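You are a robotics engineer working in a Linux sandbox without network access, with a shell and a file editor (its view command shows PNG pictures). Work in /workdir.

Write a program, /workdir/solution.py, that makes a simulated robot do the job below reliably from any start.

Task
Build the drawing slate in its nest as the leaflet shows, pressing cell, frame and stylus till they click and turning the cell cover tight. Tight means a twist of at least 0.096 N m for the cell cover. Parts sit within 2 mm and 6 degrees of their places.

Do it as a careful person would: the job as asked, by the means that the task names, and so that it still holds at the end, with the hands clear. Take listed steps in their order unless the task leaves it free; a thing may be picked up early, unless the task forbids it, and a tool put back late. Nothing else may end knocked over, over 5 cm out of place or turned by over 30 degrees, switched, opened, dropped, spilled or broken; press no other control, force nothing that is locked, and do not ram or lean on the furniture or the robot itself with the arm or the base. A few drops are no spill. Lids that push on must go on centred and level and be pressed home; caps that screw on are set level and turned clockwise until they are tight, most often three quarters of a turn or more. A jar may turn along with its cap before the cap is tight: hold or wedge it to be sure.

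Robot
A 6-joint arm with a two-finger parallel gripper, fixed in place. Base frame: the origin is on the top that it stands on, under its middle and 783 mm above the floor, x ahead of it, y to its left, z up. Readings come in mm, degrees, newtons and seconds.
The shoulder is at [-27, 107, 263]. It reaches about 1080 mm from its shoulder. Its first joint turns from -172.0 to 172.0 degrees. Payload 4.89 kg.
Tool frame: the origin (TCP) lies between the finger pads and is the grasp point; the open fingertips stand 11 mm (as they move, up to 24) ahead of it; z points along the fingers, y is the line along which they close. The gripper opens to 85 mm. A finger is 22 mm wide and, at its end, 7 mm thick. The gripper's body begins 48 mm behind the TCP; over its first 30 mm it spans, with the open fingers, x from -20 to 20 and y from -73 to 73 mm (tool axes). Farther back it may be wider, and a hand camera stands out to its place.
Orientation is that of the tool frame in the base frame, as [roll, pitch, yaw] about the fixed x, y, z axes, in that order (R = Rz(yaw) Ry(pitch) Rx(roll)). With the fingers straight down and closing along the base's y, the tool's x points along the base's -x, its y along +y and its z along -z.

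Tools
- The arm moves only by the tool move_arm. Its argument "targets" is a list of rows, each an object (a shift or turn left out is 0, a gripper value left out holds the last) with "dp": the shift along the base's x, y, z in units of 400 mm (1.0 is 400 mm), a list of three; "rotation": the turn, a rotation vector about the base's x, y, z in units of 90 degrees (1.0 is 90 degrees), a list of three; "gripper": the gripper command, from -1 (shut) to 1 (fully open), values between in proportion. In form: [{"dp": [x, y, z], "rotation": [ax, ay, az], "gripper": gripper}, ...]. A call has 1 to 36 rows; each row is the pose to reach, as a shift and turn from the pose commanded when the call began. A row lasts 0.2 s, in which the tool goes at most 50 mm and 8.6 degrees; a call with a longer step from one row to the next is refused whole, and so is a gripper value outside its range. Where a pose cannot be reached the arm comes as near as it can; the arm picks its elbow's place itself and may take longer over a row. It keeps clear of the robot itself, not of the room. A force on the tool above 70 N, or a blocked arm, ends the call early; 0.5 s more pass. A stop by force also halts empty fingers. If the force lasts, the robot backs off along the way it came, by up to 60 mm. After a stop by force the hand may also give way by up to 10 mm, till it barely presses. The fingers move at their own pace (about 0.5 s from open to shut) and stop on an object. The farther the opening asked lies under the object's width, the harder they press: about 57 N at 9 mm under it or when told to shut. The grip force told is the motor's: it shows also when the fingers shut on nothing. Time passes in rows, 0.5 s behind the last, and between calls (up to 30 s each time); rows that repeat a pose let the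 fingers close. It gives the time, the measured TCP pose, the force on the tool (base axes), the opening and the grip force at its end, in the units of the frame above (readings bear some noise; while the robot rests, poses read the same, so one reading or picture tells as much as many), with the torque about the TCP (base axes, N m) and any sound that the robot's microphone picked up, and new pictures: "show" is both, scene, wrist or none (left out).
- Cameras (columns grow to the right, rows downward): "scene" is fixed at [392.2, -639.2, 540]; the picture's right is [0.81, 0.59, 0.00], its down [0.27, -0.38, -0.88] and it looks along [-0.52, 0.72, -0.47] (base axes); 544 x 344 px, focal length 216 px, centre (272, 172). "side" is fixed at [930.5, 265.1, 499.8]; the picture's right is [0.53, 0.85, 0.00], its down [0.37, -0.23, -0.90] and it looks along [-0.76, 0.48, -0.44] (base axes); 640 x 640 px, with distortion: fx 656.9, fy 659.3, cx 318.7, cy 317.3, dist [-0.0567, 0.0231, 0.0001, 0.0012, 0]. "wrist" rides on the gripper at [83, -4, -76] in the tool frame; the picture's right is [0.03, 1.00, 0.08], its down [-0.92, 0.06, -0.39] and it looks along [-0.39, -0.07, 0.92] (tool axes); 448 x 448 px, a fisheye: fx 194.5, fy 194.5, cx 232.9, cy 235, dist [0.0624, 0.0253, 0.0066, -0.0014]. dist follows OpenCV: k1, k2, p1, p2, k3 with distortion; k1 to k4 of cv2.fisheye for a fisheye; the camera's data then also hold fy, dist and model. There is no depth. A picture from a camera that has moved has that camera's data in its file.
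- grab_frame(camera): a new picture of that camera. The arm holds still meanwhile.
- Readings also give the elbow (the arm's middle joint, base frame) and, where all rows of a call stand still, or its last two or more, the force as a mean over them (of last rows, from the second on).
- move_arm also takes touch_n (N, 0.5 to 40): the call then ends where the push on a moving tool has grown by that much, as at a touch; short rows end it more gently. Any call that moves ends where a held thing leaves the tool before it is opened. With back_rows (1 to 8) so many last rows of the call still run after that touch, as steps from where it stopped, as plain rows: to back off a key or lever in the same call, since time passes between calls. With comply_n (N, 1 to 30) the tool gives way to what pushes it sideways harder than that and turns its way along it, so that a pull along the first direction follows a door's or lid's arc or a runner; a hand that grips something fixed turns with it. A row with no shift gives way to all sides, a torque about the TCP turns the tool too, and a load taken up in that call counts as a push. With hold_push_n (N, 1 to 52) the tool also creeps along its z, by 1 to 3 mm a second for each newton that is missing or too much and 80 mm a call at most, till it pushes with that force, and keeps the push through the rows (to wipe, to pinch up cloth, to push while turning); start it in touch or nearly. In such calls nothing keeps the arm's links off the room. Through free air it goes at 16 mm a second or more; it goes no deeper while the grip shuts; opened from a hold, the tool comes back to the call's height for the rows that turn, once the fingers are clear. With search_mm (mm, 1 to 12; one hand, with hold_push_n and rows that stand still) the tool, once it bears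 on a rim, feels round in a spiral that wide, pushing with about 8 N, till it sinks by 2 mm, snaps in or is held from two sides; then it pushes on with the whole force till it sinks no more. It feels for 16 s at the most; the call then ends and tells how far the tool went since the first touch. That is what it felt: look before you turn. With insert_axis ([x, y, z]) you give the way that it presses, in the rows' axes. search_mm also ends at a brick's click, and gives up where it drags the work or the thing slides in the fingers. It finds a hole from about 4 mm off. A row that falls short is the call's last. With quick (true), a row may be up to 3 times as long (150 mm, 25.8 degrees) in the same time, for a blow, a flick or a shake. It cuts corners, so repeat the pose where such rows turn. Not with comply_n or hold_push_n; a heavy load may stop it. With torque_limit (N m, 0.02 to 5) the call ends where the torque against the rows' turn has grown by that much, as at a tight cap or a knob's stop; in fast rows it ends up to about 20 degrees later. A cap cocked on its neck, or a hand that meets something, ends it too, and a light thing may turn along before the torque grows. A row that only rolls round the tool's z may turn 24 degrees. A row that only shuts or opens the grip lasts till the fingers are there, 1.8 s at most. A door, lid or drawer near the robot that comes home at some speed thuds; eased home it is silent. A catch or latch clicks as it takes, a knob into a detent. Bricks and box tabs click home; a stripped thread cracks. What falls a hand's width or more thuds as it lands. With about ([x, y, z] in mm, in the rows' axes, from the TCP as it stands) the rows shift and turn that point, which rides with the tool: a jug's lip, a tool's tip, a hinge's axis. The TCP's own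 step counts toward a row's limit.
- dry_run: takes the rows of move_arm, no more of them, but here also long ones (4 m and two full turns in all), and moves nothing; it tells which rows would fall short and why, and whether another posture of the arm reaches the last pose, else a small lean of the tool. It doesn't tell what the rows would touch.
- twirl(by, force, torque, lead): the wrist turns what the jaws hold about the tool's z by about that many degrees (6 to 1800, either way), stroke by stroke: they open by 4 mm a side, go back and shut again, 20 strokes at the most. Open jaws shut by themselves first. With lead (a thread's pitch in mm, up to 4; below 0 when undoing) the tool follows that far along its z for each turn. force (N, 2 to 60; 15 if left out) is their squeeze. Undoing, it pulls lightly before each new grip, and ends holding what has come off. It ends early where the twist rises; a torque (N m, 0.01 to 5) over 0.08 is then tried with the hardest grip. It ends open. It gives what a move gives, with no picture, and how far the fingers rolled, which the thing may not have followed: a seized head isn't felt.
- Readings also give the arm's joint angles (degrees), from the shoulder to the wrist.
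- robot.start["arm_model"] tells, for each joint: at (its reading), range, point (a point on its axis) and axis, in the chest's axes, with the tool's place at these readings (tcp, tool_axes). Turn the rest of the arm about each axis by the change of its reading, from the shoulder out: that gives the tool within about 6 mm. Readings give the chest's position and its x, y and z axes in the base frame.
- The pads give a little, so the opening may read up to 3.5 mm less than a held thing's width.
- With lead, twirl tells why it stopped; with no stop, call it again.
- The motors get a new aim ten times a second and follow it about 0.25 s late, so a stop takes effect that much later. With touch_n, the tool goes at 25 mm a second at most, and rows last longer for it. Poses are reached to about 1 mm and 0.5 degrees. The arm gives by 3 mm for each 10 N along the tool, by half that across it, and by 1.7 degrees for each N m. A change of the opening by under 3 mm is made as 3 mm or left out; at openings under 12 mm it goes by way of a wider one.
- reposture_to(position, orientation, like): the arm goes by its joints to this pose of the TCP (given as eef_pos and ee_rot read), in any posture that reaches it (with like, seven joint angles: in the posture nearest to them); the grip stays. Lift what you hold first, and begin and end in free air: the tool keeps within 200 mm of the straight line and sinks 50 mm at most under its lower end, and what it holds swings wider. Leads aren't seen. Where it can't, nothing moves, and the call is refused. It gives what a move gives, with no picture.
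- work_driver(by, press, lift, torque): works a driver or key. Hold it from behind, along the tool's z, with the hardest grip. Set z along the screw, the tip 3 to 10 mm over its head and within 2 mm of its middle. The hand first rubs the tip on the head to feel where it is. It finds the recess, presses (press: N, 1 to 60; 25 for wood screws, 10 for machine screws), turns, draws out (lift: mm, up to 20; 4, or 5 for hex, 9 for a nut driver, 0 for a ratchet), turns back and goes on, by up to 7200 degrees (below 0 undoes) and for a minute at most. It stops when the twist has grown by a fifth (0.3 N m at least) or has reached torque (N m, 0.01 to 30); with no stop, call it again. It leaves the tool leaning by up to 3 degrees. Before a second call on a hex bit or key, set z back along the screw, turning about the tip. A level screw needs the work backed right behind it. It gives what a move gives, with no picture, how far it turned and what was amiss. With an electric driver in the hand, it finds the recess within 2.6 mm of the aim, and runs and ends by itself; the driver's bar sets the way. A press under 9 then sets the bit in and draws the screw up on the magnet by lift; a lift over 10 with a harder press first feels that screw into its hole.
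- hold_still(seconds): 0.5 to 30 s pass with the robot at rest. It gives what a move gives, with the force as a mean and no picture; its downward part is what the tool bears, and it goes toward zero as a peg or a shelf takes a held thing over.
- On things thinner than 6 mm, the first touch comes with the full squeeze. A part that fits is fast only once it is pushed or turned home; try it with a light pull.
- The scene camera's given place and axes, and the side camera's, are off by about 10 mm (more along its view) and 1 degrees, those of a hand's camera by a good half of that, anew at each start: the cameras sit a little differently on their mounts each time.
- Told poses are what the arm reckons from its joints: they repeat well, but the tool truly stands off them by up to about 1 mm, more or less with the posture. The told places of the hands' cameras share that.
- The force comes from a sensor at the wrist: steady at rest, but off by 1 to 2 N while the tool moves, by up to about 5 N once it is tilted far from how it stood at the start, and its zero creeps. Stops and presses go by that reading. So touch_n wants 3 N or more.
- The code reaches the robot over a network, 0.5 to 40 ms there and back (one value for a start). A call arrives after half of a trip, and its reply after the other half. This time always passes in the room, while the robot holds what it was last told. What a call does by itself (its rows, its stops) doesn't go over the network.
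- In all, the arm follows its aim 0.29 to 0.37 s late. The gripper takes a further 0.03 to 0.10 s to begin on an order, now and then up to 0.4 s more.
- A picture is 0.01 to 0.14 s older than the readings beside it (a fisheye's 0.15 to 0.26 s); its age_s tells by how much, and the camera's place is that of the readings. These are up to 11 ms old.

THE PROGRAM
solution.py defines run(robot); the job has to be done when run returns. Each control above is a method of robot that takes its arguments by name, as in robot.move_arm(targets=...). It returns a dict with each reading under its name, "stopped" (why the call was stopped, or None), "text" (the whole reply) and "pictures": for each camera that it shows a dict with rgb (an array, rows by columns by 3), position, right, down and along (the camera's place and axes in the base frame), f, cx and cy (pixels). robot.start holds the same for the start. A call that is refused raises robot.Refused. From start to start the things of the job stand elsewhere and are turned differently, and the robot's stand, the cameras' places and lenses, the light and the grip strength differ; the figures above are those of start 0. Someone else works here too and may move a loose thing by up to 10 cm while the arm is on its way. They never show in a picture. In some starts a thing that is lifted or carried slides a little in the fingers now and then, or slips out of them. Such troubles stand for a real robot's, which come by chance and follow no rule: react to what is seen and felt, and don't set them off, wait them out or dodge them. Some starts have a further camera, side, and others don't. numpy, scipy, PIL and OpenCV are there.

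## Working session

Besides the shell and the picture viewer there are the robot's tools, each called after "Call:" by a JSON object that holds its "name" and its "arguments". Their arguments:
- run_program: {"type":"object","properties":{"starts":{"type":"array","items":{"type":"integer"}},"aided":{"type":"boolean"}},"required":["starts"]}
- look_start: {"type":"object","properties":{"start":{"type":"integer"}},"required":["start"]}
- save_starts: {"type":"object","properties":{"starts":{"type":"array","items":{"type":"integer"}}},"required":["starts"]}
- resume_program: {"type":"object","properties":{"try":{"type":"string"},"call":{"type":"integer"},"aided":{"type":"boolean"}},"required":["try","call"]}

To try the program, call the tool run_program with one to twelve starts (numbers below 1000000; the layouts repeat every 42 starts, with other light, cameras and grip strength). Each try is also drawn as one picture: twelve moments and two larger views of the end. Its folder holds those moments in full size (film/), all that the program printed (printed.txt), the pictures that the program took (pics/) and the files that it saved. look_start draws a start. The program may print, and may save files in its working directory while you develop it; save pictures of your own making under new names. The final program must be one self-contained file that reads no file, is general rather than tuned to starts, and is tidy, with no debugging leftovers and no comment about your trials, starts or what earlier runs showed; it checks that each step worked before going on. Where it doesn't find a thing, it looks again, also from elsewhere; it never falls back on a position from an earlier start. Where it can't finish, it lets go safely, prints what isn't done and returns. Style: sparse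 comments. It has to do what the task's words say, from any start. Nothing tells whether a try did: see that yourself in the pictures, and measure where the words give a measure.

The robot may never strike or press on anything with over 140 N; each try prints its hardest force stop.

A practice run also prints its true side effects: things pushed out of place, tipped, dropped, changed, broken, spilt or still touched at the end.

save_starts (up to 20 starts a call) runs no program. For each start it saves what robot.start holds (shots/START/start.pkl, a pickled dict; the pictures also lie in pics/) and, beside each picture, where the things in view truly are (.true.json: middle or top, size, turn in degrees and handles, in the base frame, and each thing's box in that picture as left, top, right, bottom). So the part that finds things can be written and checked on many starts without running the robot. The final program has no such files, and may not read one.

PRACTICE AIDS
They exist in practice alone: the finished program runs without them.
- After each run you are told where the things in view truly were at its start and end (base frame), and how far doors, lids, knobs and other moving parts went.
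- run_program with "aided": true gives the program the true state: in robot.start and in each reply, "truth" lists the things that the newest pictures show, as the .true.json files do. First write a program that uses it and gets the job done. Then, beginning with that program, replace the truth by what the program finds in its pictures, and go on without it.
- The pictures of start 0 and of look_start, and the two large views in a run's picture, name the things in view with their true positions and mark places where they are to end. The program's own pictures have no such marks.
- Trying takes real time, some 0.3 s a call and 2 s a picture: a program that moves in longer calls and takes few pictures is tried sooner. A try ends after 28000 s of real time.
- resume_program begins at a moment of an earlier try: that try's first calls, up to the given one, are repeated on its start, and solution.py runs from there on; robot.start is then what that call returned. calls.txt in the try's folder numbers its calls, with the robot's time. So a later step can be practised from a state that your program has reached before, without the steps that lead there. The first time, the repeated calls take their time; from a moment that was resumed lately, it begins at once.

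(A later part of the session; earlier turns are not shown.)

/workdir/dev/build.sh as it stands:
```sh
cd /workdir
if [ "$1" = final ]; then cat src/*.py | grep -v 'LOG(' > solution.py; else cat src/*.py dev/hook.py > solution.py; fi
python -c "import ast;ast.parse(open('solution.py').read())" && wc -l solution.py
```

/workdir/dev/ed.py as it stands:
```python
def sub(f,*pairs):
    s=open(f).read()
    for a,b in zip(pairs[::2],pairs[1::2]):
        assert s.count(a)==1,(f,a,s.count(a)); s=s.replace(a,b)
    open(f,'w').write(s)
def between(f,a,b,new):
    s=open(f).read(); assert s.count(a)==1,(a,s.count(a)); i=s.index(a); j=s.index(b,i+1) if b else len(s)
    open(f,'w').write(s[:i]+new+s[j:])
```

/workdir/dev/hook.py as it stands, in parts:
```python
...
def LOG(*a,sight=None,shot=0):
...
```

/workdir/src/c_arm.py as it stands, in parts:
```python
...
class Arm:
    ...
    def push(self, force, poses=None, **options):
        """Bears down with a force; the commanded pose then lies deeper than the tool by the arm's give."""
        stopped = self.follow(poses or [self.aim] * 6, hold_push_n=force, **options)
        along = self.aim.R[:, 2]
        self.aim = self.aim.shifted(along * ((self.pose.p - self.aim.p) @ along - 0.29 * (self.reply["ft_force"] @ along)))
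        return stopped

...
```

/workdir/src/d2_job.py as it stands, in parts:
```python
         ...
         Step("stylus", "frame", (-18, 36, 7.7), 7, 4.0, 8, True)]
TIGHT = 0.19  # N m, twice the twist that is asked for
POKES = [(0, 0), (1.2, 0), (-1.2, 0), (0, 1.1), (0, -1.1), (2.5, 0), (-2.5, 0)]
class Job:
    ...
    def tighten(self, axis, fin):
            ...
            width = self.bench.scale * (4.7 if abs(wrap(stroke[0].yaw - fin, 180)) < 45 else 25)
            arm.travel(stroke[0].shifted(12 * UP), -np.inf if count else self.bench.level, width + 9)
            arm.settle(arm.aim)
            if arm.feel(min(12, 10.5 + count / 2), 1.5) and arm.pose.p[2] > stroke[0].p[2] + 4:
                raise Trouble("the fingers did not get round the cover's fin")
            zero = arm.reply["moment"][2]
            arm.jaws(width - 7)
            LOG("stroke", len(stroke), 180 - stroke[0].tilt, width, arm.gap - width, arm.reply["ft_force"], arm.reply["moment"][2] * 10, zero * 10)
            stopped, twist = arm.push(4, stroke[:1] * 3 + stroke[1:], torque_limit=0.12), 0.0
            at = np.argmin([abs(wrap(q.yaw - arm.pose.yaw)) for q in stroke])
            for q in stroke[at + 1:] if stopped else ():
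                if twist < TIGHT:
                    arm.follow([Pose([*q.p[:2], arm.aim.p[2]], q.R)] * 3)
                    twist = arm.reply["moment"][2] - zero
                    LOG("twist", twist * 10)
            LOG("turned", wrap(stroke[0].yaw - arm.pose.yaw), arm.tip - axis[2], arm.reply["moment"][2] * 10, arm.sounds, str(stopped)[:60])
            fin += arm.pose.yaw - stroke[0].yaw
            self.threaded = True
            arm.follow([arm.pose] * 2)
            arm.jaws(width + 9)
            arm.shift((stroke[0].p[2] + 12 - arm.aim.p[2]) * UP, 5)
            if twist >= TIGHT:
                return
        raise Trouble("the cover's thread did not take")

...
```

```bash
cd /workdir && cat src/b2_parts.py src/b3_spot.py
```

```text
# ---------------------------------------------------------------- the parts (mm, at nominal size, from their feet)

FLOOR = 2.45
LIGHT, DARK, BLUE, GREEN, YELLOW, RED = (1, 1, 1), (-1, -1, -1), (0, 0, 1), (-0.7, 1, -0.7), (1, 1, -2), (2, -1, -1)


def crest(outline, z, tone=LIGHT, hole=False):
    """The upper edge alone of a wall."""
    return loft(outline, (z - 1, z), solid=False, hole=hole, sharp=True, tone=tone).only(lambda x, y, h: h > z - 0.1)


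def ring(outer, inner, z, tone=LIGHT):
    return crest(outer, z, tone) + crest(inner, z, tone, hole=True)


def tube(outer, inner, heights, tone):
    return loft(circle(outer), heights, solid=False, tone=tone) + loft(circle(inner), heights, hole=True, tone=tone)


RIM = crest(oblong(149.8, 91.7, 7), 8.5, BLUE)
RIBS = (crest(oblong(2.2, 56), 9).at((-61, 0, 0)) + crest(oblong(2.2, 56), 9).at((25, 0, 0))
        + crest(oblong(146.3, 88.2, 5.3), 8.5, hole=True))
for x, y in ((-40, -26), (4, 26)):
    RIBS += ring(circle(23), circle(20.5), 5.5).at((x, 0, 0)) + crest(oblong(15.8, 1.9), 6.6).at((53, y, 0))
LEAFLET = crest(oblong(300, 340, step=4), 2, BLUE).at((150, 170, 0)).only(lambda x, y, z: (x < 100) & (y < 150))
RELIEF = [(oblong(2.2, 56) + [x, 0], 9) for x in (-61, 25)] + [(circle(23) + [x, 0], 5.5) for x in (-40, 4)]
RELIEF += [(oblong(150, 92), FLOOR), (oblong(19, 12) + [16, -37.8], 9)]
for x, y in itertools.product((-1, 1), repeat=2):
    RELIEF += [(oblong(2, 92) + [74 * x, 0], 8.5), (oblong(150, 2) + [0, 45 * y], 8.5), (oblong(16, 2) + [53, 26 * y], 6.6),
               (oblong(2, 10) + [50.4 * x - 18, 27 * y], 13), (oblong(10, 2) + [46 * x - 18, 31.3 * y], 13),
               (circle(4) + [66.2 * x, 37.1 * y], 12.2), (circle(3) + [53 + 10.5 * x, -3.25], 12.2)]


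@dataclass
class Grip:
    at: tuple     # the point midway between the fingertips
    yaw: float
    width: float
    spare: float  # how much higher the fingers would still hold
    cost: float = 0.0


@dataclass
class Part:
    """A part as it rests on one face."""
    name: str
    size: tuple
    shape: Shape
    period: int             # the turn that leaves it the same, 0 if it is round
    grips: list
    yaws: range = range(1)  # the turns to try when matching it
    colour: object = None
    fair: float = 0.5       # the score from which a close match counts
    sunk: float = 0.0       # how much of it the seat hides
    falls: tuple = ()       # the turns that lay it on a side
    body: Pose = None       # its own frame, if it lies on its side

    def scaled(self, k):
        grips = [replace(grip, at=np.multiply(grip.at, k), width=grip.width * k) for grip in self.grips]
        return replace(self, size=np.multiply(self.size, k), shape=self.shape.at(scale=k), sunk=self.sunk * k, grips=grips)

    def seated(self):
        return replace(self, shape=self.shape.only(lambda x, y, z: z >= self.sunk - 0.1), falls=())

    def postures(self):
        lying = []
        for axis in self.falls:
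            R = turn(axis)
            size = abs(R) @ self.size
            body = Pose(UP * size[2] / 2 - R[:, 2] * self.size[2] / 2, R)
            grips = [Grip(0.22 * size * UP, yaw, width, 0.22 * size[2]) for yaw, width in ((0, size[1]), (90, size[0]))]
            lying.append(replace(self, size=size, shape=self.shape.at(body.p, R), period=360, yaws=range(0, 180, 10),
                                 body=body, grips=grips))
        return [self] + lying


def round_grips(at, width, spare, cost=0.0):
    return [Grip(at, yaw, width, spare, cost) for yaw in range(0, 180, 15)]


def make_parts(k):
    stroke = crest(oblong(10, 1.7, step=0.7), 3.3, DARK).only(lambda x, y, z: abs(x) > 1)
    cell = loft(circle(20), (0, 3.2)) + stroke + stroke.at(R=turn([0, 0, 90]))
    magnet = loft(circle(18), (0, 0.6, 4.4, 5), (0.6, 0, 0, 0.6))
    board = (loft(oblong(30, 62, 1.5), (0, 1.6), tone=GREEN) + tube(24.7, 21.5, (1.6, 3.6), DARK).at((0, 15.5, 0))
             + tube(18.7, 16.1, (1.6, 4.6), LIGHT).at((0, -18.2, 0)))
    screen = crest(oblong(94, 55.7), 4, DARK)
    slider = loft(oblong(14, 7, step=1.2), (0, 1.1, 15, 17), (0.6, 0, 0, 1), tone=RED)
    key = loft(circle(14), (0, 11.2, 12.6), (0, 0, 1.2), tone=(1, 0, -1))
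    frame = loft(oblong(150, 91.7, 7, 3), (0, 5.6, 6.6), (0, 0, 1.2), solid=False, tone=YELLOW)
    for hole, x, y in ((oblong(88.5, 50, step=3), -18, 0), (circle(23.7), 53, 15.5), (circle(16.8), 53, -18.2),
                       (oblong(17, 9.4), 16, -37.8)):
        frame += loft(hole, (4.8, 6.6), hole=True, tone=YELLOW).at((x, y, 0))
    fin = loft(oblong(25, 4.7, step=1.2), (5.8, 13.6), sharp=True, tone=LIGHT).only(lambda x, y, z: z > 13)
    cover = loft(circle(28.2), (3.5, 5.8)) + fin
    stylus = loft(circle(8), (-47, -37.5, 45, 47), (3.3, 0, 0, 1.3)).at((0, 0, 4), turn([0, 90, 0]))
    edges = [Grip((x, 0, -3.3), 0, 62, 1.8, abs(x + 4)) for x in (-4, -8, 0)]
    rails = [Grip((x, y, 1.7), 0, 20.9, 2, abs(x) / 10) for x, y in ((-6, -35.4), (-20, -35.4), (-40, -35.4), (-6, 35.4), (-28, 35.4))]
    parts = [Part("magnet", (18, 18, 5), magnet, 0, round_grips((0, 0, 0.2), 18, 1.5), sunk=3),
             Part("board", (30, 62, 4.6), board, 360, edges + round_grips((0, -18.2, 1.2), 18.7, 1.0, 70), range(0, 360, 5),
                  fair=0.27),
             Part("cell", (20, 20, 3.2), cell, 0, round_grips((0, 0, -1.3), 20, 2.0), range(0, 90, 15), fair=0.33, sunk=2),
             Part("slider", (14, 7, 17), slider, 180, [Grip((0, 0, 10), 0, 7, 2.5), Grip((0, 0, 11.5), 90, 14, 1.5, 6)],
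                  range(0, 180, 10), is_red, sunk=7, falls=((0, 90, 0), (90, 0, 0))),
             Part("key", (14, 14, 12.6), key, 0, round_grips((0, 0, 2.5), 14, 4), colour=is_orange, sunk=3.5, falls=((0, 90, 0),)),
             Part("screen", (96, 58, 4), screen, 180, [Grip((x, 0, -2), 0, 58, 3, abs(x) / 3) for x in (0, -8, 8, -18, 18)],
                  range(0, 180, 3), fair=0.6),
             Part("frame", (150, 92, 6.6), frame, 360, rails + [Grip((-68.6, 0, 1.7), 90, 12.8, 2, 8)], range(0, 360, 180), is_yellow),
             Part("cover", (28, 28, 13.6), cover, 0, round_grips((0, 0, 1), 28.2, 2.2), range(0, 180, 12), fair=0.4),
             Part("stylus", (94, 8, 8), stylus, 360, [Grip((x, 0, 0.8), 0, 8, 1.8, abs(x) / 4) for x in (0, -12, 12)],
                  range(0, 360, 180), is_teal)]
    return {part.name: part.scaled(k) for part in parts}


def is_red(rgb):
    return tinted(rgb, 355, 20, 0.5)


def is_orange(rgb):
    return tinted(rgb, 32, 20, 0.45)


def is_yellow(rgb):
    return tinted(rgb, 56, 20, 0.25)


def is_teal(rgb):
    return tinted(rgb, 182, 20, 0.38, 95)


def is_green(rgb):
    return tinted(rgb, 150, 28, 0.35, 55)


def is_grey(rgb):
    return rgb.min(-1) > 0.72 * rgb.max(-1)


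def is_blue(rgb):
    return tinted(rgb, 220, 30, 0.35)


def calibrate(views, rough, level_known=False):
    """Fits the back's pose and size together with the camera's seat on the hand."""
    mount = views[0].mount
    slate, seat, scale = rough, Pose(mount.p, mount.R), 1.0
    spread = [4, 4, 8, 0.5, 0.5, 0.5, 8, 8, 0 if level_known else 8, 0.03, 0.03, 3, 0.04]
    for shape, inside, reaches in ((RIM, is_blue, (24, 16, 12, 9, 6, 4, 3)), (RIM + RIBS, None, (4, 3, 3, 2, 2, 1.5, 1.5))):
        def build(x):
            mount.p, mount.R = seat.p + x[:3], seat.R @ turn(x[3:6])
            return shape.at(slate.p + x[6:9], turn(x[9:12]) @ slate.R, scale + x[12])
        x, found = fit(views, build, spread, inside, reaches)
        slate, seat, scale = Pose(slate.p + x[6:9], turn(x[9:12]) @ slate.R), Pose(mount.p, mount.R), scale + x[12]
    return slate, scale, found.min()


def refine(views, shape, pose, spread, inside=None, reaches=(4, 3, 2, 1.5)):
    """Fits a pose; spread is how far it may be out sideways, upward, in tilt and in yaw."""
    def moved(x):
        return Pose(pose.p + x[:3], pose.R @ turn(x[3:]))

    def build(x):
        return shape.at(moved(x).p, moved(x).R)
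    x, found = fit(views, build, np.repeat(spread, (2, 1, 2, 1)), inside, reaches)
    return moved(x), found


# ---------------------------------------------------------------- spotting parts

def sweep(plan, shape, yaws):
    """How well a shape's upper edges match at each place of a plan, and at which yaw."""
    smooth = cv2.GaussianBlur(plan.rgb, (0, 0), 0.7)
    slopes = np.stack([cv2.Sobel(smooth, -1, *order, scale=0.25) for order in ((1, 0), (0, 1))])
    size = np.sqrt((slopes ** 2).sum((0, 3))) + 10
    tones, kinds, counts = np.unique(shape.tone, axis=0, return_inverse=True, return_counts=True)
    maps, scores, pad, n = {}, [], int(60 / plan.step), len(size)
    for yaw in yaws:
        sums = np.zeros((len(tones), n, n), np.float32)
        for (point, _, *faces), kind in zip(shape.edges @ turn([0, 0, yaw]).T, kinds.ravel()):
            way, tone = round(heading(sum(faces)) / 15) % 24, np.float32(unit(tones[kind]))
            if (way, kind) not in maps:
                across, along = np.tensordot(np.float32(turn([0, 0, 180 - 15 * way])[:2, :2]), slopes, 1)
                step = (across @ tone if tone.any() else np.linalg.norm(across, axis=-1)) - 0.7 * np.linalg.norm(along, axis=-1)
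                maps[way, kind] = np.pad(np.maximum(-0.2, step / size) * plan.clear / np.float32(counts[kind]), pad)
            column, row = np.int32(np.round(point[:2] / plan.step)) + pad
            sums[kind] += maps[way, kind][row:row + n, column:column + n]
        scores.append(np.sqrt(np.maximum(sums, 0)).mean(0) ** 2)
    return np.max(scores, 0), np.array(yaws)[np.argmax(scores, 0)]


def spot(view, part, level, free):
    """Where the part may lie on about that level, as rough poses with their scores."""
    shape = part.shape.only(lambda x, y, z: part.shape.shown(1e4 * UP)[0])
    top = part.size[2] * 0.7 if part.colour else shape.edges[:, 0, 2].mean()
    height = view.pose.p[2] - level - top
    plan = Plan(view, Pose([*view.pose.p[:2], level + top]), 2.2 * height, height / 160)
    plan.clear &= free(part, view.pose.p, plan.points)
    results = []
    if part.colour:
        mask = cv2.medianBlur(np.uint8(part.colour(plan.rgb)), 3)
        for operation in (cv2.MORPH_CLOSE, cv2.MORPH_OPEN):
            mask = cv2.morphologyEx(mask, operation, disc(1.9 / plan.step))
        area = part.size[0] * part.size[1]
        for blob in blobs(plan, mask > 0, area / 8, area * 4):
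            miss = min(abs(np.log(np.sort(p.size[:2]) / (blob.width, blob.length))).sum() for p in part.postures())
            results.append((np.exp(-0.7 * miss), Pose(blob.p - top * UP, turn([0, 0, blob.yaw]))))
        return sorted(results, key=lambda result: -result[0])

    def share(mask, size):
        return cv2.blur(np.float32(mask), (int(size / plan.step) | 1,) * 2)
    scores, yaws = sweep(plan, shape.only(lambda x, y, z: np.arange(len(x)) % (len(x) // 90 + 1) == 0), part.yaws)
    if part.name == "board":
        scores *= share(is_green(plan.rgb), 28) > 0.15
    else:
        scores *= share(is_grey(plan.rgb), part.size[1] * 0.6) > 0.85
        scores *= (part.name == "cover") | (share(is_yellow(plan.rgb), 30) < 0.35)
    for _ in range(4):
        _, score, _, cell = cv2.minMaxLoc(scores)
        results.append((score, Pose(plan.place(cell) - top * UP, turn([0, 0, yaws[cell[::-1]]]))))
        cv2.circle(scores, cell, int(12 / plan.step), 0, -1)
    return [result for result in results if result[0] > part.fair / 2]


def levelled(part, pose):
    """The same pose, but with no roll about the stylus's own axis."""
    if part.name != "stylus":
        return pose
    side = unit(np.cross(UP, pose.R[:, 0]))
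    R = np.array([pose.R[:, 0], side, np.cross(pose.R[:, 0], side)]).T
    return Pose(pose(UP * part.size[2] / 2) - R[:, 2] * part.size[2] / 2, R)


def polish(views, part, pose):
    """Fits a part from close by; a tilt is taken only where it plainly fits better."""
    flat, flat_found = refine(views, part.shape, pose, (1.5, 1.5, 0, 4))
    free, free_found = refine(views, part.shape, pose, (1.5, 1.5, 6, 4))
    if part.size[0] > 80 or free_found.mean() > flat_found.mean() + 0.08:
        return levelled(part, free), free_found
    return flat, flat_found


def propped(views, part, pose, found):
    """Tries whether a part that matches poorly leans on something."""
    middle = pose(UP * part.size[2] / 2)
    ray = unit(views[0].pose.p - middle)
    poses = [Pose(middle + rise * ray, turn(tilt * turn([0, 0, way])[0]) @ pose.R) @ Pose(-UP * part.size[2] / 2)
             for tilt in (10, 20, 32, 45) for way in range(0, 360, 30) for rise in range(-6, 7, 2)]
    leaning, better = refine(views, part.shape, search(views, part.shape, poses, 2, 1)[0], (1.5, 1.5, 8, 8))
    return (leaning, better) if better.mean() > max(0.55, found.mean() + 0.12) else (pose, found)


def measure(views, part, rough):
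    """The posture, pose and match of a part that the first of several views has spotted."""
    ray = (rough.p - views[0].pose.p) / (rough.p - views[0].pose.p)[2]
    levels = [rough.shifted(ray * rise) for rise in range(-14, 21, 2)]
    if part.name == "frame":
        starts = [(part, refine(views, part.shape, rough @ spun(yaw), (4, 6, 8, 5), part.colour, (14, 14, 10, 7, 4))[0])
                  for yaw in part.yaws]
    elif part.name == "stylus":
        axis, _ = search(views, part.shape, [q @ Pose(R=turn([0, a, 0])) for q in levels for a in range(-15, 16, 5)], 3, 1)
        axis, _ = polish(views, part, axis)
        ends = part.shape.only(lambda x, y, z: abs(x) > 0.38 * part.size[0])
        starts = [(part, search(views, ends, [axis @ spun(yaw, (x, 0, 0)) for x in range(-25, 26)], 0, 1)[0]) for yaw in part.yaws]
    else:
        starts = [(p, search(views, p.shape, [q @ spun(yaw) for q in levels for yaw in (p.yaws if p.colour else [0])], 2, 1)[0])
                  for p in part.postures()]
    results = [(posture, *polish(views, posture, pose)) for posture, pose in starts]
    if part.size[0] < 80 and all(found.mean() < 0.68 for _, _, found in results):
        results = [(result[0], *propped(views, *result)) for result in results]
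    return max(results, key=lambda r: r[2].mean() + search(views, r[0].shape, [r[1]], 0, 1)[1])


def sag(view, part, pose):
    """How far a held part has slid down from a pose; the fingers' shadow may spoil its colours."""
    shape = part.shape + Shape(part.shape.edges, part.shape.traits * [1, 0, 0, 0])
    return max(np.arange(0, 7, 0.5), key=lambda z: search([view], shape, [pose.shifted(-z * UP)], 0, 1)[1] - z / 80)


def chamfer_vote(view, part, pose):
    """Positive where the outline of a lying part has its blunted corners at the end that the pose says."""
    ways = turn(np.outer(np.arange(0, 360, 3), UP))[:, :2, 0]

    def lopsidedness(outline):
        extent = (outline @ ways.T).max(0) + (outline @ ways.T).min(0)
        return extent - ways @ np.linalg.lstsq(ways, extent, rcond=None)[0]
    outlines = [view.project((pose @ spun(yaw))(part.shape.edges[:, 0])) for yaw in (0, 180)]
    middle = view.project(pose(UP * part.size[2] / 2))
    radii = (((np.vstack(outlines) - middle) @ ways.T).max(0) / np.maximum(ways @ ways.T, 1e-3)).min(1)
    offsets = np.arange(-3.5, 3.01, 0.25)
    falls = np.maximum(0, -np.diff(view.sample(middle + (radii[:, None] + offsets)[..., None] * ways[:, None])[..., 0])) ** 2
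    radii += falls @ (offsets[1:] - 0.125) / (falls.sum(1) + 1e-6)
    said, other, seen = map(lopsidedness, outlines + [middle + radii[:, None] * ways])
    return (2 * seen - said - other) @ (said - other) / ((said - other) @ (said - other))
```

```bash
cd /workdir && cat src/a_core.py src/b1_fit.py; cat dev/sum.py; cat dev/geo.py; cat dev/show.py
```

```text
"""Builds the pocket drawing slate in its nest, guided by the hand camera and by touch."""
import itertools
from contextlib import suppress
from dataclasses import dataclass, replace
from functools import lru_cache

import cv2
import numpy as np
from scipy.spatial.transform import Rotation

UP = np.array([0.0, 0.0, 1.0])
QUARTER = np.array([[0.0, -1.0], [1.0, 0.0]])


class Trouble(Exception):
    """A move did not work out; it can be tried again."""


class Missing(Exception):
    """The job cannot go on."""


# ---------------------------------------------------------------- geometry

def turn(vector):
    return Rotation.from_rotvec(vector, degrees=True).as_matrix()


def turn_of(matrix):
    return Rotation.from_matrix(matrix).as_rotvec(degrees=True)


def unit(v):
    return v / (np.linalg.norm(v, axis=-1, keepdims=True) + 1e-12)


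def wrap(angle, period=360.0):
    return (angle + period / 2) % period - period / 2


def heading(v):
    return np.degrees(np.arctan2(v[1], v[0]))


def swing(a, b):
    """Rotation vector of the shortest turn from direction a to direction b."""
    axis = np.cross(a, b)
    return unit(axis) * np.degrees(np.arctan2(np.linalg.norm(axis), np.dot(a, b)))


def down(yaw):
    """Fingers down, the camera looking toward this heading."""
    return turn([0, 0, yaw]) @ np.diag([-1.0, 1.0, -1.0])


def corners(xs, ys, zs):
    return np.array(list(itertools.product(xs, ys, zs)), float)


def tip_length(gap):
    """How far the fingertips stand ahead of the TCP at this opening."""
    return np.sqrt(57.15 ** 2 - (gap / 2 - 5.5) ** 2) - 32.7


class Pose:
    def __init__(self, p=(0, 0, 0), R=np.eye(3)):
        self.p, self.R = np.array(p, float), np.array(R, float)

    def __matmul__(self, other):
        return Pose(self(other.p), self.R @ other.R)

    def __call__(self, points):
        return np.asarray(points, float) @ self.R.T + self.p

    def inv(self):
        return Pose(-self.R.T @ self.p, self.R.T)

    def shifted(self, by):
        return Pose(self.p + by, self.R)

    @property
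    def yaw(self):
        return heading(self.R[:, 0])

    @property
    def tilt(self):
        return np.degrees(np.arccos(np.clip(self.R[2, 2], -1, 1)))


def spun(yaw, p=(0, 0, 0)):
    return Pose(p, turn([0, 0, yaw]))


def tool_pose(reply):
    return Pose(reply["eef_pos"], Rotation.from_euler("xyz", reply["ee_rot"], degrees=True).as_matrix())


# ---------------------------------------------------------------- hand camera

class View:
    """A picture of the hand's fisheye; `mount` is the shared correction of its told pose."""

    def __init__(self, picture, tool, gap, mount, balance=1.0):
        u, _, v = np.linalg.svd(np.array([picture["right"], picture["down"], picture["along"]], float).T)
        self.told = Pose(picture["position"], u @ v)
        self.tool, self.gap, self.mount = tool, gap, mount
        self.rgb = np.float32(np.asarray(picture["rgb"]) * balance)
        self.focal = np.array([picture["f"], picture.get("fy", picture["f"])])
        self.centre = np.array([picture["cx"], picture["cy"]])
        self.angles = np.linspace(0, 1.6, 400)
        self.radii = self.angles * np.polyval(np.r_[np.asarray(picture["dist"])[::-1], 1], self.angles ** 2)
        self.clear = self._clear_mask()

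    @property
    def pose(self):
        return self.told @ self.mount

    def project(self, points, pose=None):
        q = (pose or self.pose).inv()(points)
        r = np.hypot(q[..., 0], q[..., 1]) + 1e-9
        radius = np.interp(np.arctan2(r, q[..., 2]), self.angles, self.radii)
        return q[..., :2] * (radius / r)[..., None] * self.focal + self.centre

    def rays(self, pixels):
        x = (np.asarray(pixels, float) - self.centre) / self.focal
        angle = np.interp(np.linalg.norm(x, axis=-1), self.radii, self.angles)[..., None]
        return np.concatenate([unit(x) * np.sin(angle), np.cos(angle)], -1) @ self.pose.R.T

    def on_level(self, pixels, z):
        rays, eye = self.rays(pixels), self.pose.p
        return eye + rays * (z - eye[2]) / np.minimum(rays[..., 2:], -0.05)

    def sample(self, pixels, image=None):
        pixels = np.asarray(pixels, np.float32)
        grid = pixels.reshape(-1, pixels.shape[-2], 2)
        out = cv2.remap(self.rgb if image is None else image, grid, None, cv2.INTER_LINEAR)
        return out.reshape(pixels.shape[:-1] + out.shape[2:])

    def sees(self, pixels):
        return self.sample(pixels, self.clear) > 0.99

    def _clear_mask(self):
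        """One where neither the hand nor the lens's rim is in the picture."""
        lit = (cv2.blur(self.rgb.max(2), (5, 5)) > 16).astype(np.uint8)
        mask = np.zeros(lit.shape, np.uint8)
        cv2.fillConvexPoly(mask, cv2.convexHull(cv2.findNonZero(lit)), 1)
        mask = cv2.erode(mask, np.ones((13, 13), np.uint8), borderValue=0)
        tip, half = tip_length(self.gap), self.gap / 2
        boxes = [((-40, 17), (y, y + 20), (-70, tip - 36)) for y in range(-80, 80, 20)]
        for side in (-1, 1):
            boxes.append(((-12, 12), (side * (half - 1), side * (half + 8.5)), (tip - 40, tip + 1)))
            boxes.append(((-12, 12), (side * half, side * (half + 16)), (tip - 40, tip - 6)))
        for box in boxes:
            outline = self.project(self.tool(corners(*box)))
            cv2.fillConvexPoly(mask, cv2.convexHull(np.int32(np.round(outline))), 0)
        return mask.astype(np.float32)


class Plan:
    """A view redrawn from straight above on the x-y plane of a pose."""

    def __init__(self, view, pose, size, step):
        self.pose, self.step = pose, step
        self.corner = -np.broadcast_to(np.asarray(size, float), 2) / 2
        columns, rows = np.int32(-2 * self.corner / step) + 1
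        self.points = self.place(np.stack(np.meshgrid(np.arange(columns), np.arange(rows)), -1))
        pixels = view.project(self.points)
        self.rgb, self.clear = view.sample(pixels), view.sees(pixels)

    def place(self, cells):
        xy = np.asarray(cells, float) * self.step + self.corner
        return self.pose(np.concatenate([xy, np.zeros_like(xy[..., :1])], -1))

    def cells(self, points):
        return (self.pose.inv()(points)[..., :2] - self.corner) / self.step


def tinted(rgb, hue, spread, saturation, value=40):
    hsv = cv2.cvtColor(np.float32(rgb).reshape(1, -1, 3), cv2.COLOR_RGB2HSV).reshape(rgb.shape)
    return (abs(wrap(hsv[..., 0] - hue)) < spread) & (hsv[..., 1] > saturation) & (hsv[..., 2] > value)


def white_balance(view):
    colours = view.rgb[view.clear > 0]
    greys = colours[(colours.min(1) > np.maximum(110, 0.72 * colours.max(1))) & (colours.max(1) < 245)]
    return np.median(greys.mean(1, keepdims=True) / greys, 0) if len(greys) > 500 else np.ones(3)


def disc(radius):
    return cv2.getStructuringElement(cv2.MORPH_ELLIPSE, (2 * int(radius) + 1,) * 2)


class Blob:
    """A connected patch of a plan, with its tightest rectangle in base coordinates."""

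    def __init__(self, plan, mask):
        self.mask = mask
        box = plan.place(cv2.boxPoints(cv2.minAreaRect(cv2.findNonZero(np.uint8(mask)))))
        short, long = sorted((box[1] - box[0], box[2] - box[1]), key=np.linalg.norm)
        self.p, self.yaw = box.mean(0), heading(long)
        self.length, self.width = np.linalg.norm(long) + plan.step, np.linalg.norm(short) + plan.step
        self.area = mask.sum() * plan.step ** 2


def blobs(plan, mask, least, most):
    count, labels, stats, _ = cv2.connectedComponentsWithStats(np.uint8(mask & plan.clear))
    return [Blob(plan, labels == i) for i in range(1, count) if least < stats[i, 4] * plan.step ** 2 < most]


def spot_nest(view):
    """Rough pose of the slate's back: a blue oblong with an orange border."""
    plan = Plan(view, Pose([*view.pose.p[:2], 10]), 1400, 2.5)
    blue = cv2.morphologyEx(np.uint8(tinted(plan.rgb, 218, 28, 0.42)), cv2.MORPH_CLOSE, disc(2)) > 0
    orange = tinted(plan.rgb, 38, 32, 0.2)
    best, most = None, 0.5
    for blob in blobs(plan, blue, 6000, 20000):
        body = np.uint8(blob.mask)
        border = orange[cv2.dilate(body, disc(6)) > cv2.dilate(body, disc(2))].mean()
        if border > most and 120 < blob.length < 180 and 70 < blob.width < 120:
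            yaw = heading(blob.p) + wrap(blob.yaw - heading(blob.p), 180)
            best, most = Pose(blob.p - 8 * UP, turn([0, 0, yaw])), border
    return best


# ---------------------------------------------------------------- fitting shapes to pictures

class Shape:
    """Points along edges, each with its tangent and the normals of the two faces that meet there."""

    def __init__(self, edges, traits, solids=()):
        self.edges, self.traits, self.solids = edges, traits, list(solids)
        self.sharp, self.tone = traits[:, 0] > 0, traits[:, 1:]

    def only(self, test):
        keep = test(*self.edges[:, 0].T)
        return Shape(self.edges[keep], self.traits[keep], self.solids)

    def __add__(self, other):
        return Shape(np.r_[self.edges, other.edges], np.r_[self.traits, other.traits], self.solids + other.solids)

    def at(self, p=(0, 0, 0), R=np.eye(3), scale=1.0):
        edges = self.edges @ R.T
        edges[:, 0] = edges[:, 0] * scale + p
        return Shape(edges, self.traits, [(n @ R.T, d * scale + n @ R.T @ p) for n, d in self.solids])

    def shown(self, eye):
        """Which edges are seen from there, and which of them belong to the outline."""
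        points = self.edges[:, 0]
        rays = eye - points
        front = np.einsum("nfi,ni->nf", self.edges[:, 2:], unit(rays))
        outline = front.prod(1) < 0
        seen = outline | self.sharp & (front[:, 1] > 0.1)
        for normals, offsets in self.solids:
            speed, room = rays @ normals.T + 1e-9, offsets - 0.1 - points @ normals.T
            enter = np.where(speed < 0, room / speed, 0).max(1, initial=0)
            seen &= enter > np.where(speed > 0, room / speed, 1).min(1)
        return seen, outline

    def traced(self, view, outline_only=False):
        """The visible edges, their pixels and their outward directions in a view."""
        seen, outline = self.shown(view.pose.p)
        points, tangents, first, second = self.edges.transpose(1, 0, 2)
        pixels = view.project(points)
        across = unit(view.project(points + 0.3 * tangents) - pixels) @ QUARTER
        flank = np.where(outline[:, None], first + second, first - second * (first * second).sum(1, keepdims=True))
        across *= np.sign(((view.project(points + 0.3 * flank) - pixels) * across).sum(1))[:, None]
        seen &= view.sees(pixels + 2 * across) & view.sees(pixels - 2 * across)
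        index = np.flatnonzero(seen & outline if outline_only else seen)
        return index, pixels[index], across[index]


def oblong(length, width, radius=0.0, step=2.0):
    """Anticlockwise outline of a rectangle with rounded corners."""
    knots = []
    for quarter, side in enumerate(((1, 1), (-1, 1), (-1, -1), (1, -1))):
        angles = (quarter + np.linspace(0, 1, 9)) * np.pi / 2
        knots += list((np.array([length, width]) / 2 - radius) * side + radius * np.c_[np.cos(angles), np.sin(angles)])
    return np.vstack([np.linspace(a, b, int(np.ceil(np.linalg.norm(b - a) / step - 1e-6)), endpoint=False)
                      for a, b in zip(knots, knots[1:] + knots[:1])])


def circle(diameter):
    return oblong(diameter, diameter, diameter / 2)


def loft(outline, heights, insets=0.0, solid=True, hole=False, sharp=False, tone=(0, 0, 0)):
    """An upright body, or a hole, whose outline is drawn in by so much at each height."""
    ahead = unit(np.roll(outline, -1, 0) - outline) @ QUARTER
    behind = np.roll(ahead, 1, 0)
    mitre = (ahead + behind) / (1 + (ahead * behind).sum(1, keepdims=True))
    rings = np.array([np.c_[outline - inset * mitre, np.full(len(outline), z)]
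                      for z, inset in zip(heights, np.broadcast_to(insets, len(heights)))])
    along, rise = np.roll(rings, -1, 1) - rings, np.diff(rings, axis=0)
    walls = unit(np.cross(along[:-1], rise)) * (-1 if hole else 1)
    faces = np.r_[walls[:1] * 0 - UP, walls, walls[:1] * 0 + UP]
    edges = [np.stack([rings + along / 2, unit(along), faces[:-1], faces[1:]], -2).reshape(-1, 4, 3)]
    for ring, up, wall in zip(rings, rise, walls):
        count = int(np.ceil(up[0, 2] / 2.5))
        edges += [np.stack([ring + up * (i + 0.5) / count, unit(up), wall, np.roll(wall, 1, 0)], 1) for i in range(count)]
    edges = np.vstack(edges)
    bend = (edges[:, 2] * edges[:, 3]).sum(1)
    planes = np.unique(np.round(faces.reshape(-1, 3), 4), axis=0)
    solids = [(planes, (rings.reshape(-1, 3) @ planes.T).max(0))] if solid and not hole else []
    traits = np.c_[sharp & (bend < 0.5), np.tile(tone, (len(bend), 1))]
    return Shape(edges[bend < 0.9999], traits[bend < 0.9999], solids)


def contrast(steps, tone):
    """The size of colour steps, counting only what goes the way of the tone where one is given."""
    return np.where(tone.any(-1), np.maximum(0, (steps * unit(tone)).sum(-1)), np.linalg.norm(steps, axis=-1))


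def search(views, shape, poses, reach, step):
    """The best match among the poses, each shifted level by up to the reach, and its score."""
    span = np.arange(-reach, reach + 1e-6, step)
    shifts, results = corners(span, span, [0]), []
    for pose in poses:
        body, total, count = shape.at(pose.p, pose.R), np.zeros(len(shifts)), 10
        for view in views:
            index, _, across = body.traced(view)
            if len(index):
                pixels = view.project(body.edges[index, 0] + shifts[:, None])
                steps = contrast(view.sample(pixels - 1.2 * across) - view.sample(pixels + 1.2 * across), body.tone[index])
                total, count = total + (steps / (steps + 20)).sum(1), count + len(index)
        results.append((pose.shifted(shifts[total.argmax()]), total.max() / count))
    return max(results, key=lambda result: result[1])


def find_edges(view, shape, reach, inside=None):
    """Looks across each visible edge for its step in the picture, or for the border of a colour."""
    index, pixels, across = shape.traced(view, bool(inside))
    if len(index) < 4:
        return index[:0], pixels[:0], across[:0], np.zeros(0)
    offsets = np.arange(-reach - 1.5, reach + 1.51, 0.5)
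    lines = pixels[:, None] + offsets[:, None] * across[:, None]
    colours = sum(view.sample(lines + side * across[:, None] @ QUARTER) for side in (-0.8, 0, 0.8)) / 3
    tone = shape.tone[index, None]
    if inside:
        colours, tone = 100 * cv2.blur(np.float32(inside(colours)), (5, 1))[..., None], np.ones((1, 1, 1))
    steps = contrast((colours[:, :-4] + colours[:, 1:-3] - colours[:, 3:-1] - colours[:, 4:]) / 3, tone)
    before, step, after = steps[:, :-2], steps[:, 1:-1], steps[:, 2:]
    worth = (step >= before) * (step > after) * step ** 2 / (step ** 2 + 36)
    best = (worth * step ** 0.5 * np.exp(-0.7 * (offsets[3:-3] / reach) ** 2)).argmax(1)
    before, step, after, worth = (x[np.arange(len(best)), best] for x in (before, step, after, worth))
    offset = offsets[3 + best] + 0.25 * np.clip((after - before) / (2 * step - before - after + 1e-6), -1, 1)
    return index, pixels + offset[:, None] * across, across, worth


def fit(views, build, spread, inside=None, reaches=(4, 3, 2, 1.5)):
    """Finds the numbers, each within about its spread of zero, for which build's shape matches the views.

    Also gives, for each view, the share of the shape's edges that were found in it."""
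    spread, x = np.asarray(spread, float), np.zeros(len(spread))
    free, bloom = np.flatnonzero(spread), 0.0
    for reach in reaches:
        shape = build(x)
        found = [find_edges(view, shape, reach, inside) for view in views]
        worth = np.concatenate([f[3] for f in found])

        def misses(y):
            points = build(y).edges[:, 0]
            return np.concatenate([((v.project(points[f[0]]) - f[1]) * f[2]).sum(1) for v, f in zip(views, found)])
        miss = misses(x)
        slopes = np.array([(misses(x + 0.01 * spread * np.eye(len(x))[i]) - miss) * 100 for i in free] + [miss * 0 + 0.2]).T
        prior, change = np.r_[x[free] / spread[free], 0], np.r_[np.zeros(len(free)), bloom]
        for tolerance in np.geomspace(reach / 2, reach / 4, 6):
            weight = 6 * worth / (1 + ((miss + slopes @ change) / tolerance) ** 2) ** 2
            change = -np.linalg.solve(slopes.T * weight @ slopes + np.eye(len(prior)), slopes.T @ (weight * miss) + prior)
        x[free] += change[:-1] * spread[free]
        bloom = change[-1]
    build(x)
    hits = np.split(worth * np.exp(-((miss + slopes @ change) / 0.8) ** 2), np.cumsum([len(f[0]) for f in found])[:-1])
    return x, np.array([hit.sum() / (len(hit) + 2) for hit in hits])


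# python dev/sum.py PREFIX : one-glance verdict of aided runs
from geo import *
SEAT={'slate circuit board':(53,0,9.4,360),'coin cell':(53,15.5,10.3,0),'lock slider':(16,-37.8,10.95,180),'erase key':(53,-18.2,15,0),'screen panel':(-18,0,10.9,180),'slate frame':(0,0,16,360),'cell cover':(53,15.5,20.9,0),'stylus':(-18,36,21.2,360)}
for f in sorted(glob.glob(f'runs/{sys.argv[1]}*/log.pkl')):
    r=f.split('/')[1]; V,S,k=runlog(r); L=open(f'runs/{r}/log.txt').read().splitlines(); T={}; first={}
    for v in V:
        for t in v.truth: T[t['name']]=t; first.setdefault(t['name'],t)
    bad=[]
    if 'slate back' in T:
        b=T['slate back']; B=spun(b['yaw'],b['centre'])@Pose([0,0,-6.5*k])
        for n,(x,y,z,per) in SEAT.items():
            t=T[n]; d=B.inv()(t['centre'])-np.multiply((x,y,z),k)
            if np.linalg.norm(d)>2 or per and abs(wrap(t['yaw']-b['yaw'],per))>4 or t['tilt']>3 and n!='stylus': bad.append((n,d.round(1).tolist(),t['tilt']))
        for n in ('slate leaflet','slate back'):
            if n in T and np.linalg.norm(np.subtract(T[n]['centre'],first[n]['centre']))>1.8: bad.append((n,'moved',np.subtract(T[n]['centre'],first[n]['centre']).tolist()))
    W=[l.split() for l in L if len(l.split())>2]
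    C=pickle.load(open(f,'rb'))['C']
    print(r,'snaps',sum(w[2]=='HEIGHT' and 'snap' in w[-1] for w in W),'twist',[w[3] for w in W if w[2]=='twist'][-1:],'repokes',sum(w[2]=='poke' and w[3:5]!=['0','0'] for w in W),'slid',[w[0]+':'+w[-1] for w in W if w[2]=='poke' and w[-2]=='slid' and float(w[-1])>1.9],
      'cost',[w[0]+':'+w[3][:-3] for w in W if w[2]=='choose' and float(w[3])>25],'Fmax',round(max(np.linalg.norm(c['ft_force']) for c in C)),bad or 'ok')
    for l in L:
        if 'TROUBLE' in l or 'Error' in l: print('   ',l[:100].replace('TROUBLE ',''))
import sys; sys.path.insert(0,'/workdir/dev')
from lib import *
class NS(dict):
    __getattr__=dict.__getitem__
_ob=oblong
def rect(l,w,l0,w0,r=0): return _ob(l0,w0,r)*[l/l0,w/w0]
def circ(d,d0): return circle(d0)*d/d0
def prism(o,z0,z1,full=False,**k):
    s=loft(o,(0,2),sharp=True,**{'tone':(1,1,1),**k}); s=s.only(lambda x,y,z:(z>1.9)|full); e=s.edges.copy(); e[:,0,2]=z0+e[:,0,2]/2*(z1-z0)
    sol=[(n,np.where(n[:,2]>.9,z1,np.where(n[:,2]<-.9,-z0,d))) for n,d in s.solids]
    return Shape(e,s.traits,sol)
def pfit(views,model,P,reaches=(4,3,2,1.5),inside=None):
    names=list(P); x0=np.array([P[n][0] for n in names],float)
    b=lambda x: model(NS(zip(names,x0+x)))
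    x,q=fit(views,b,[P[n][1] for n in names],inside,reaches)
    r=NS(zip(names,x0+x)); print(' '.join(f'{n}={r[n]:.2f}' for n in names if P[n][1]),'q',q.round(2))
    return r,b(x)
def over(v,shape,P,size,n=500,up=None,r=.8):
    z=Zoom(v,P,size,n,up); seen,o=shape.shown(v.pose.p)
    return z.dots(shape.edges[seen&o,0],(0,0,255),r).dots(shape.edges[seen&~o,0],(0,255,255),r).im
def backmodel(p):
    k=1.005
    s=prism(rect(p.L,p.W,150,92,7),0,p.H,solid=False,tone=(-.3,0,1))
    s+=prism(rect(p.L-2*p.t,p.W-2*p.t,146,88,5),p.fl,p.H,hole=True)
    for x in (p.m1,p.m2):
        s+=(prism(circ(p.od,23),p.fl,p.rh,solid=False)+prism(circ(p.id,20),p.fl,p.rh,hole=True)).at([x,p.my,0])
    for x in (p.r1,p.r2): s+=prism(rect(p.rw,56,2,56),p.fl,p.ribh).at([x,0,0])
    for sx in (-1,1):
        for sy in (-1,1):
            s+=prism(rect(9,p.bt,9,2),p.fl,p.bh).at([p.sx+sx*(p.bx-4),sy*(p.by+p.bt/2),0])
            s+=prism(rect(p.bt,9,2,9),p.fl,p.bh).at([p.sx+sx*(p.bx+p.bt/2),sy*(p.by-4),0])
    for x in (p.p1,p.p2): s+=(prism(circ(p.pd,6),p.fl,p.ph)+prism(circ(p.pd2,3),p.ph,p.ph2)).at([x,p.py,0])
    for y in (p.s1,p.s2): s+=prism(rect(p.sl,p.sw,14,2),p.fl,p.sh).at([p.sxx,y,0])
    s+=(prism(rect(p.kl+2*p.kt,p.kw+2*p.kt,18,11),p.fl,p.kh,solid=False)+prism(rect(p.kl,p.kw,16,9),p.fl,p.kh,hole=True)).at([p.kx,p.ky,0])
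    return s.at([p.x,p.y,p.z],turn([p.a,p.b,0])@turn([0,0,p.yaw]),k)
def fake(s):
    p,R,k,cp,cR=pickle.load(open('/workdir/dev/leaf.pkl','rb'))[s]; S=Pose(p,R); tl=(Pose(cp,cR)@Pose(R=turn([-28,0,0]))).inv()
    class Rb: start=pickle.load(open(f'/workdir/shots/{s}/start.pkl','rb'))
    arm=Arm(Rb); arm.room=lambda p: box_distance(tl(p) - [230, 2, 160], [230, 5, 165]); arm.corner=S.inv()(cp)
    return arm,S,k
def replay(run,t):
    """offline Job as it was at the find nearest to time t"""
    V,S,k=runlog(run); d=pickle.load(open(f'/workdir/runs/{run}/log.pkl','rb')); B=min(d['B'],key=lambda b:abs(b['t']-t)); s=int(run.split('start')[1])%42
    class Rb: start=pickle.load(open(f'/workdir/shots/{s}/start.pkl','rb'))
    job=Job(Rb); b=job.bench=Bench.__new__(Bench); b.arm=job.arm; b.slate=S; b.scale=k; b.parts=make_parts(k); b.posts=B['posts']; b.to_leaflet=Pose(*B['leaf'])
    job.arm.room=lambda p: box_distance(b.to_leaflet(p) - [230, 2, 160], [230, 5, 165]); job.arm.exits=b.exits
    def un(x):
        part=b.parts[x['name']]
        if x['body'] is not None: part=[p for p in part.postures()[1:] if np.allclose(p.body.R,x['body'])][0]
        return Sighting(part,Pose(x['p'],x['R']),x['views'] and [V[i] for i in x['views']])
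    b.leads={n:[un(x) for x in l] for n,l in B['leads'].items()}; b.seated=[un(x) for x in B['seated']]
    return job,un(B['seen']),V
# python dev/show.py RUN i,j,k [size]  zoom on fingertips (size 0: whole picture)
from geo import *
V,S,k=runlog(sys.argv[1]); size=float(sys.argv[3]) if len(sys.argv)>3 else 0
ims=[]
for i in map(int,sys.argv[2].split(',')):
    v=V[i]
    im=Zoom(v,v.tool([0,0,tip_length(v.gap)]),size,448).im if size else bgr(v.rgb)
    cv2.putText(im,f'{i} {v.tag}',(5,20),0,.6,(0,255,255),2); ims.append(im)
n=3 if len(ims)!=4 else 2
while len(ims)>n and len(ims)%n: ims.append(ims[0]*0)
cv2.imwrite('v/a.png',np.vstack([np.hstack(ims[i:i+n]) for i in range(0,len(ims),n)]))
```

```bash
cd /workdir && ls runs | tail -22 | tr '\n' ' '; echo; for r in runs/02[5-9]* runs/03*; do [ -f $r/log.txt ] && { echo -n "$(basename $r): "; awk '$3=="stroke"{printf "| z%s m%s ",$NF,$(NF-1)} $3=="twist"{printf "%s ",$4} $3=="turned"{printf "[%d] ",$4}' $r/log.txt | sed 's/\(\(-\?0\.[0-9]* \)\{3\}\)\(-\?0\.[0-9]* \)\{3,\}/\1... /g'; echo; }; done
```

```text
025_start1 025_start3 026_start3 027_start3 028_start3 028_start4 028_start5 028_start6 029_start16 029_start17 029_start2 029_start20 030_start16 030_start2 030_start24 030_start32 031_start2 031_start32 032_start16 032_start24 032_start26 032_start32 
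025_start1: | z0.01 m0.0] [120] | z0.00 m-0.01] [240] | z0.02 m0.01] [360] | z0.02 m0.0] [480] | z0.03 m0.0] 6 7 8 9 10 11 12 13 [519] 
025_start3: 
028_start3: | z0.00 m-0.20 [96] | z-0.10 m-0.30 [90] | z0.00 m-0.20 [90] | z-0.20 m-0.20 [90] | z-0.20 m-0.30 1.40 1.20 1.60 1.70 1.70 4.60 [38] 
028_start4: | z-0.20 m-0.20 [113] | z-0.20 m-0.20 [89] | z-0.10 m-0.20 [89] | z-0.10 m0.30 [90] | z-0.10 m0.00 1.20 1.50 1.80 1.90 [44] 
028_start5: | z0.10 m0.10 [131] | z0.00 m0.10 [89] | z0.20 m0.10 [89] | z0.00 m0.10 1.50 1.80 2.00 [44] 
028_start6: | z0.10 m0.10 [107] | z0.00 m0.20 [92] | z0.10 m0.20 [89] | z0.20 m0.40 1.30 1.60 1.70 2.00 [50] 
029_start16: | z0.30 m0.30 [110] | z0.00 m0.10 [90] | z0.10 m0.20 0.20 0.10 ... [90] | z0.00 m0.10 1.60 1.80 1.90 [47] 
029_start17: | z0.00 m0.00 [77] | z0.10 m0.10 [89] | z0.10 m0.20 [90] | z0.10 m0.20 [89] | z0.50 m0.50 1.20 1.30 3.80 [29] 
029_start2: 
029_start20: | z0.00 m-0.20 [153] | z0.00 m0.00 [-179] | z0.00 m0.20 1.20 1.50 1.70 1.50 1.70 8.00 [64] 
030_start16: 
030_start2: 
030_start24: 
030_start32: 
031_start2: | z0.00 m0.00 [149] | z-0.10 m0.00 [90] | z0.10 m0.00 1.30 1.50 1.40 1.40 2.10 [77] 
031_start32: 
032_start16: 
032_start24: | z0.20 m0.20 [128] | z0.20 m-0.10 [90] | z0.20 m0.40 [90] | z0.40 m0.70 1.60 1.80 6.70 [31] 
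032_start26: | z0.00 m0.00 [110] | z0.00 m-0.30 [179] | z0.10 m0.30 1.40 1.50 1.70 1.60 9.80 [73] 
032_start32: | z0.00 m-0.10 [131] | z0.20 m-0.20 [89] | z0.00 m0.00 0.20 0.30 ... [89] | z0.10 m0.30 1.70 1.70 1.70 4.40 [71] 
```

```bash
cd /workdir && cat > dev/e.py <<'EOF'
from ed import *
f='src/d2_job.py'
sub(f,'TIGHT = 0.19  # N m, twice the twist that is asked for','TIGHT = 1.5 * 0.096  # N m, with a margin for the sensor')
sub(f,'''            stopped, twist = arm.push(4, stroke[:1] * 3 + stroke[1:], torque_limit=0.12), 0.0
''','''            stopped, twists = arm.push(4, stroke[:1] * 3 + stroke[1:], torque_limit=0.12), [0.0]
''')
sub(f,'''                if twist < TIGHT:
''','''                if np.mean(twists[-2:]) < TIGHT:
''')
sub(f,'''                    twist = arm.reply["moment"][2] - zero
                    LOG("twist", twist * 10)
''','''                    twists.append(arm.reply["moment"][2] - zero)
                    LOG("twist", twists[-1] * 10)
''')
sub(f,'''            if twist >= TIGHT:
''','''            if np.mean(twists[-2:]) >= TIGHT:
''')
EOF
python dev/e.py && sh dev/build.sh
```

```text
1519 solution.py
```

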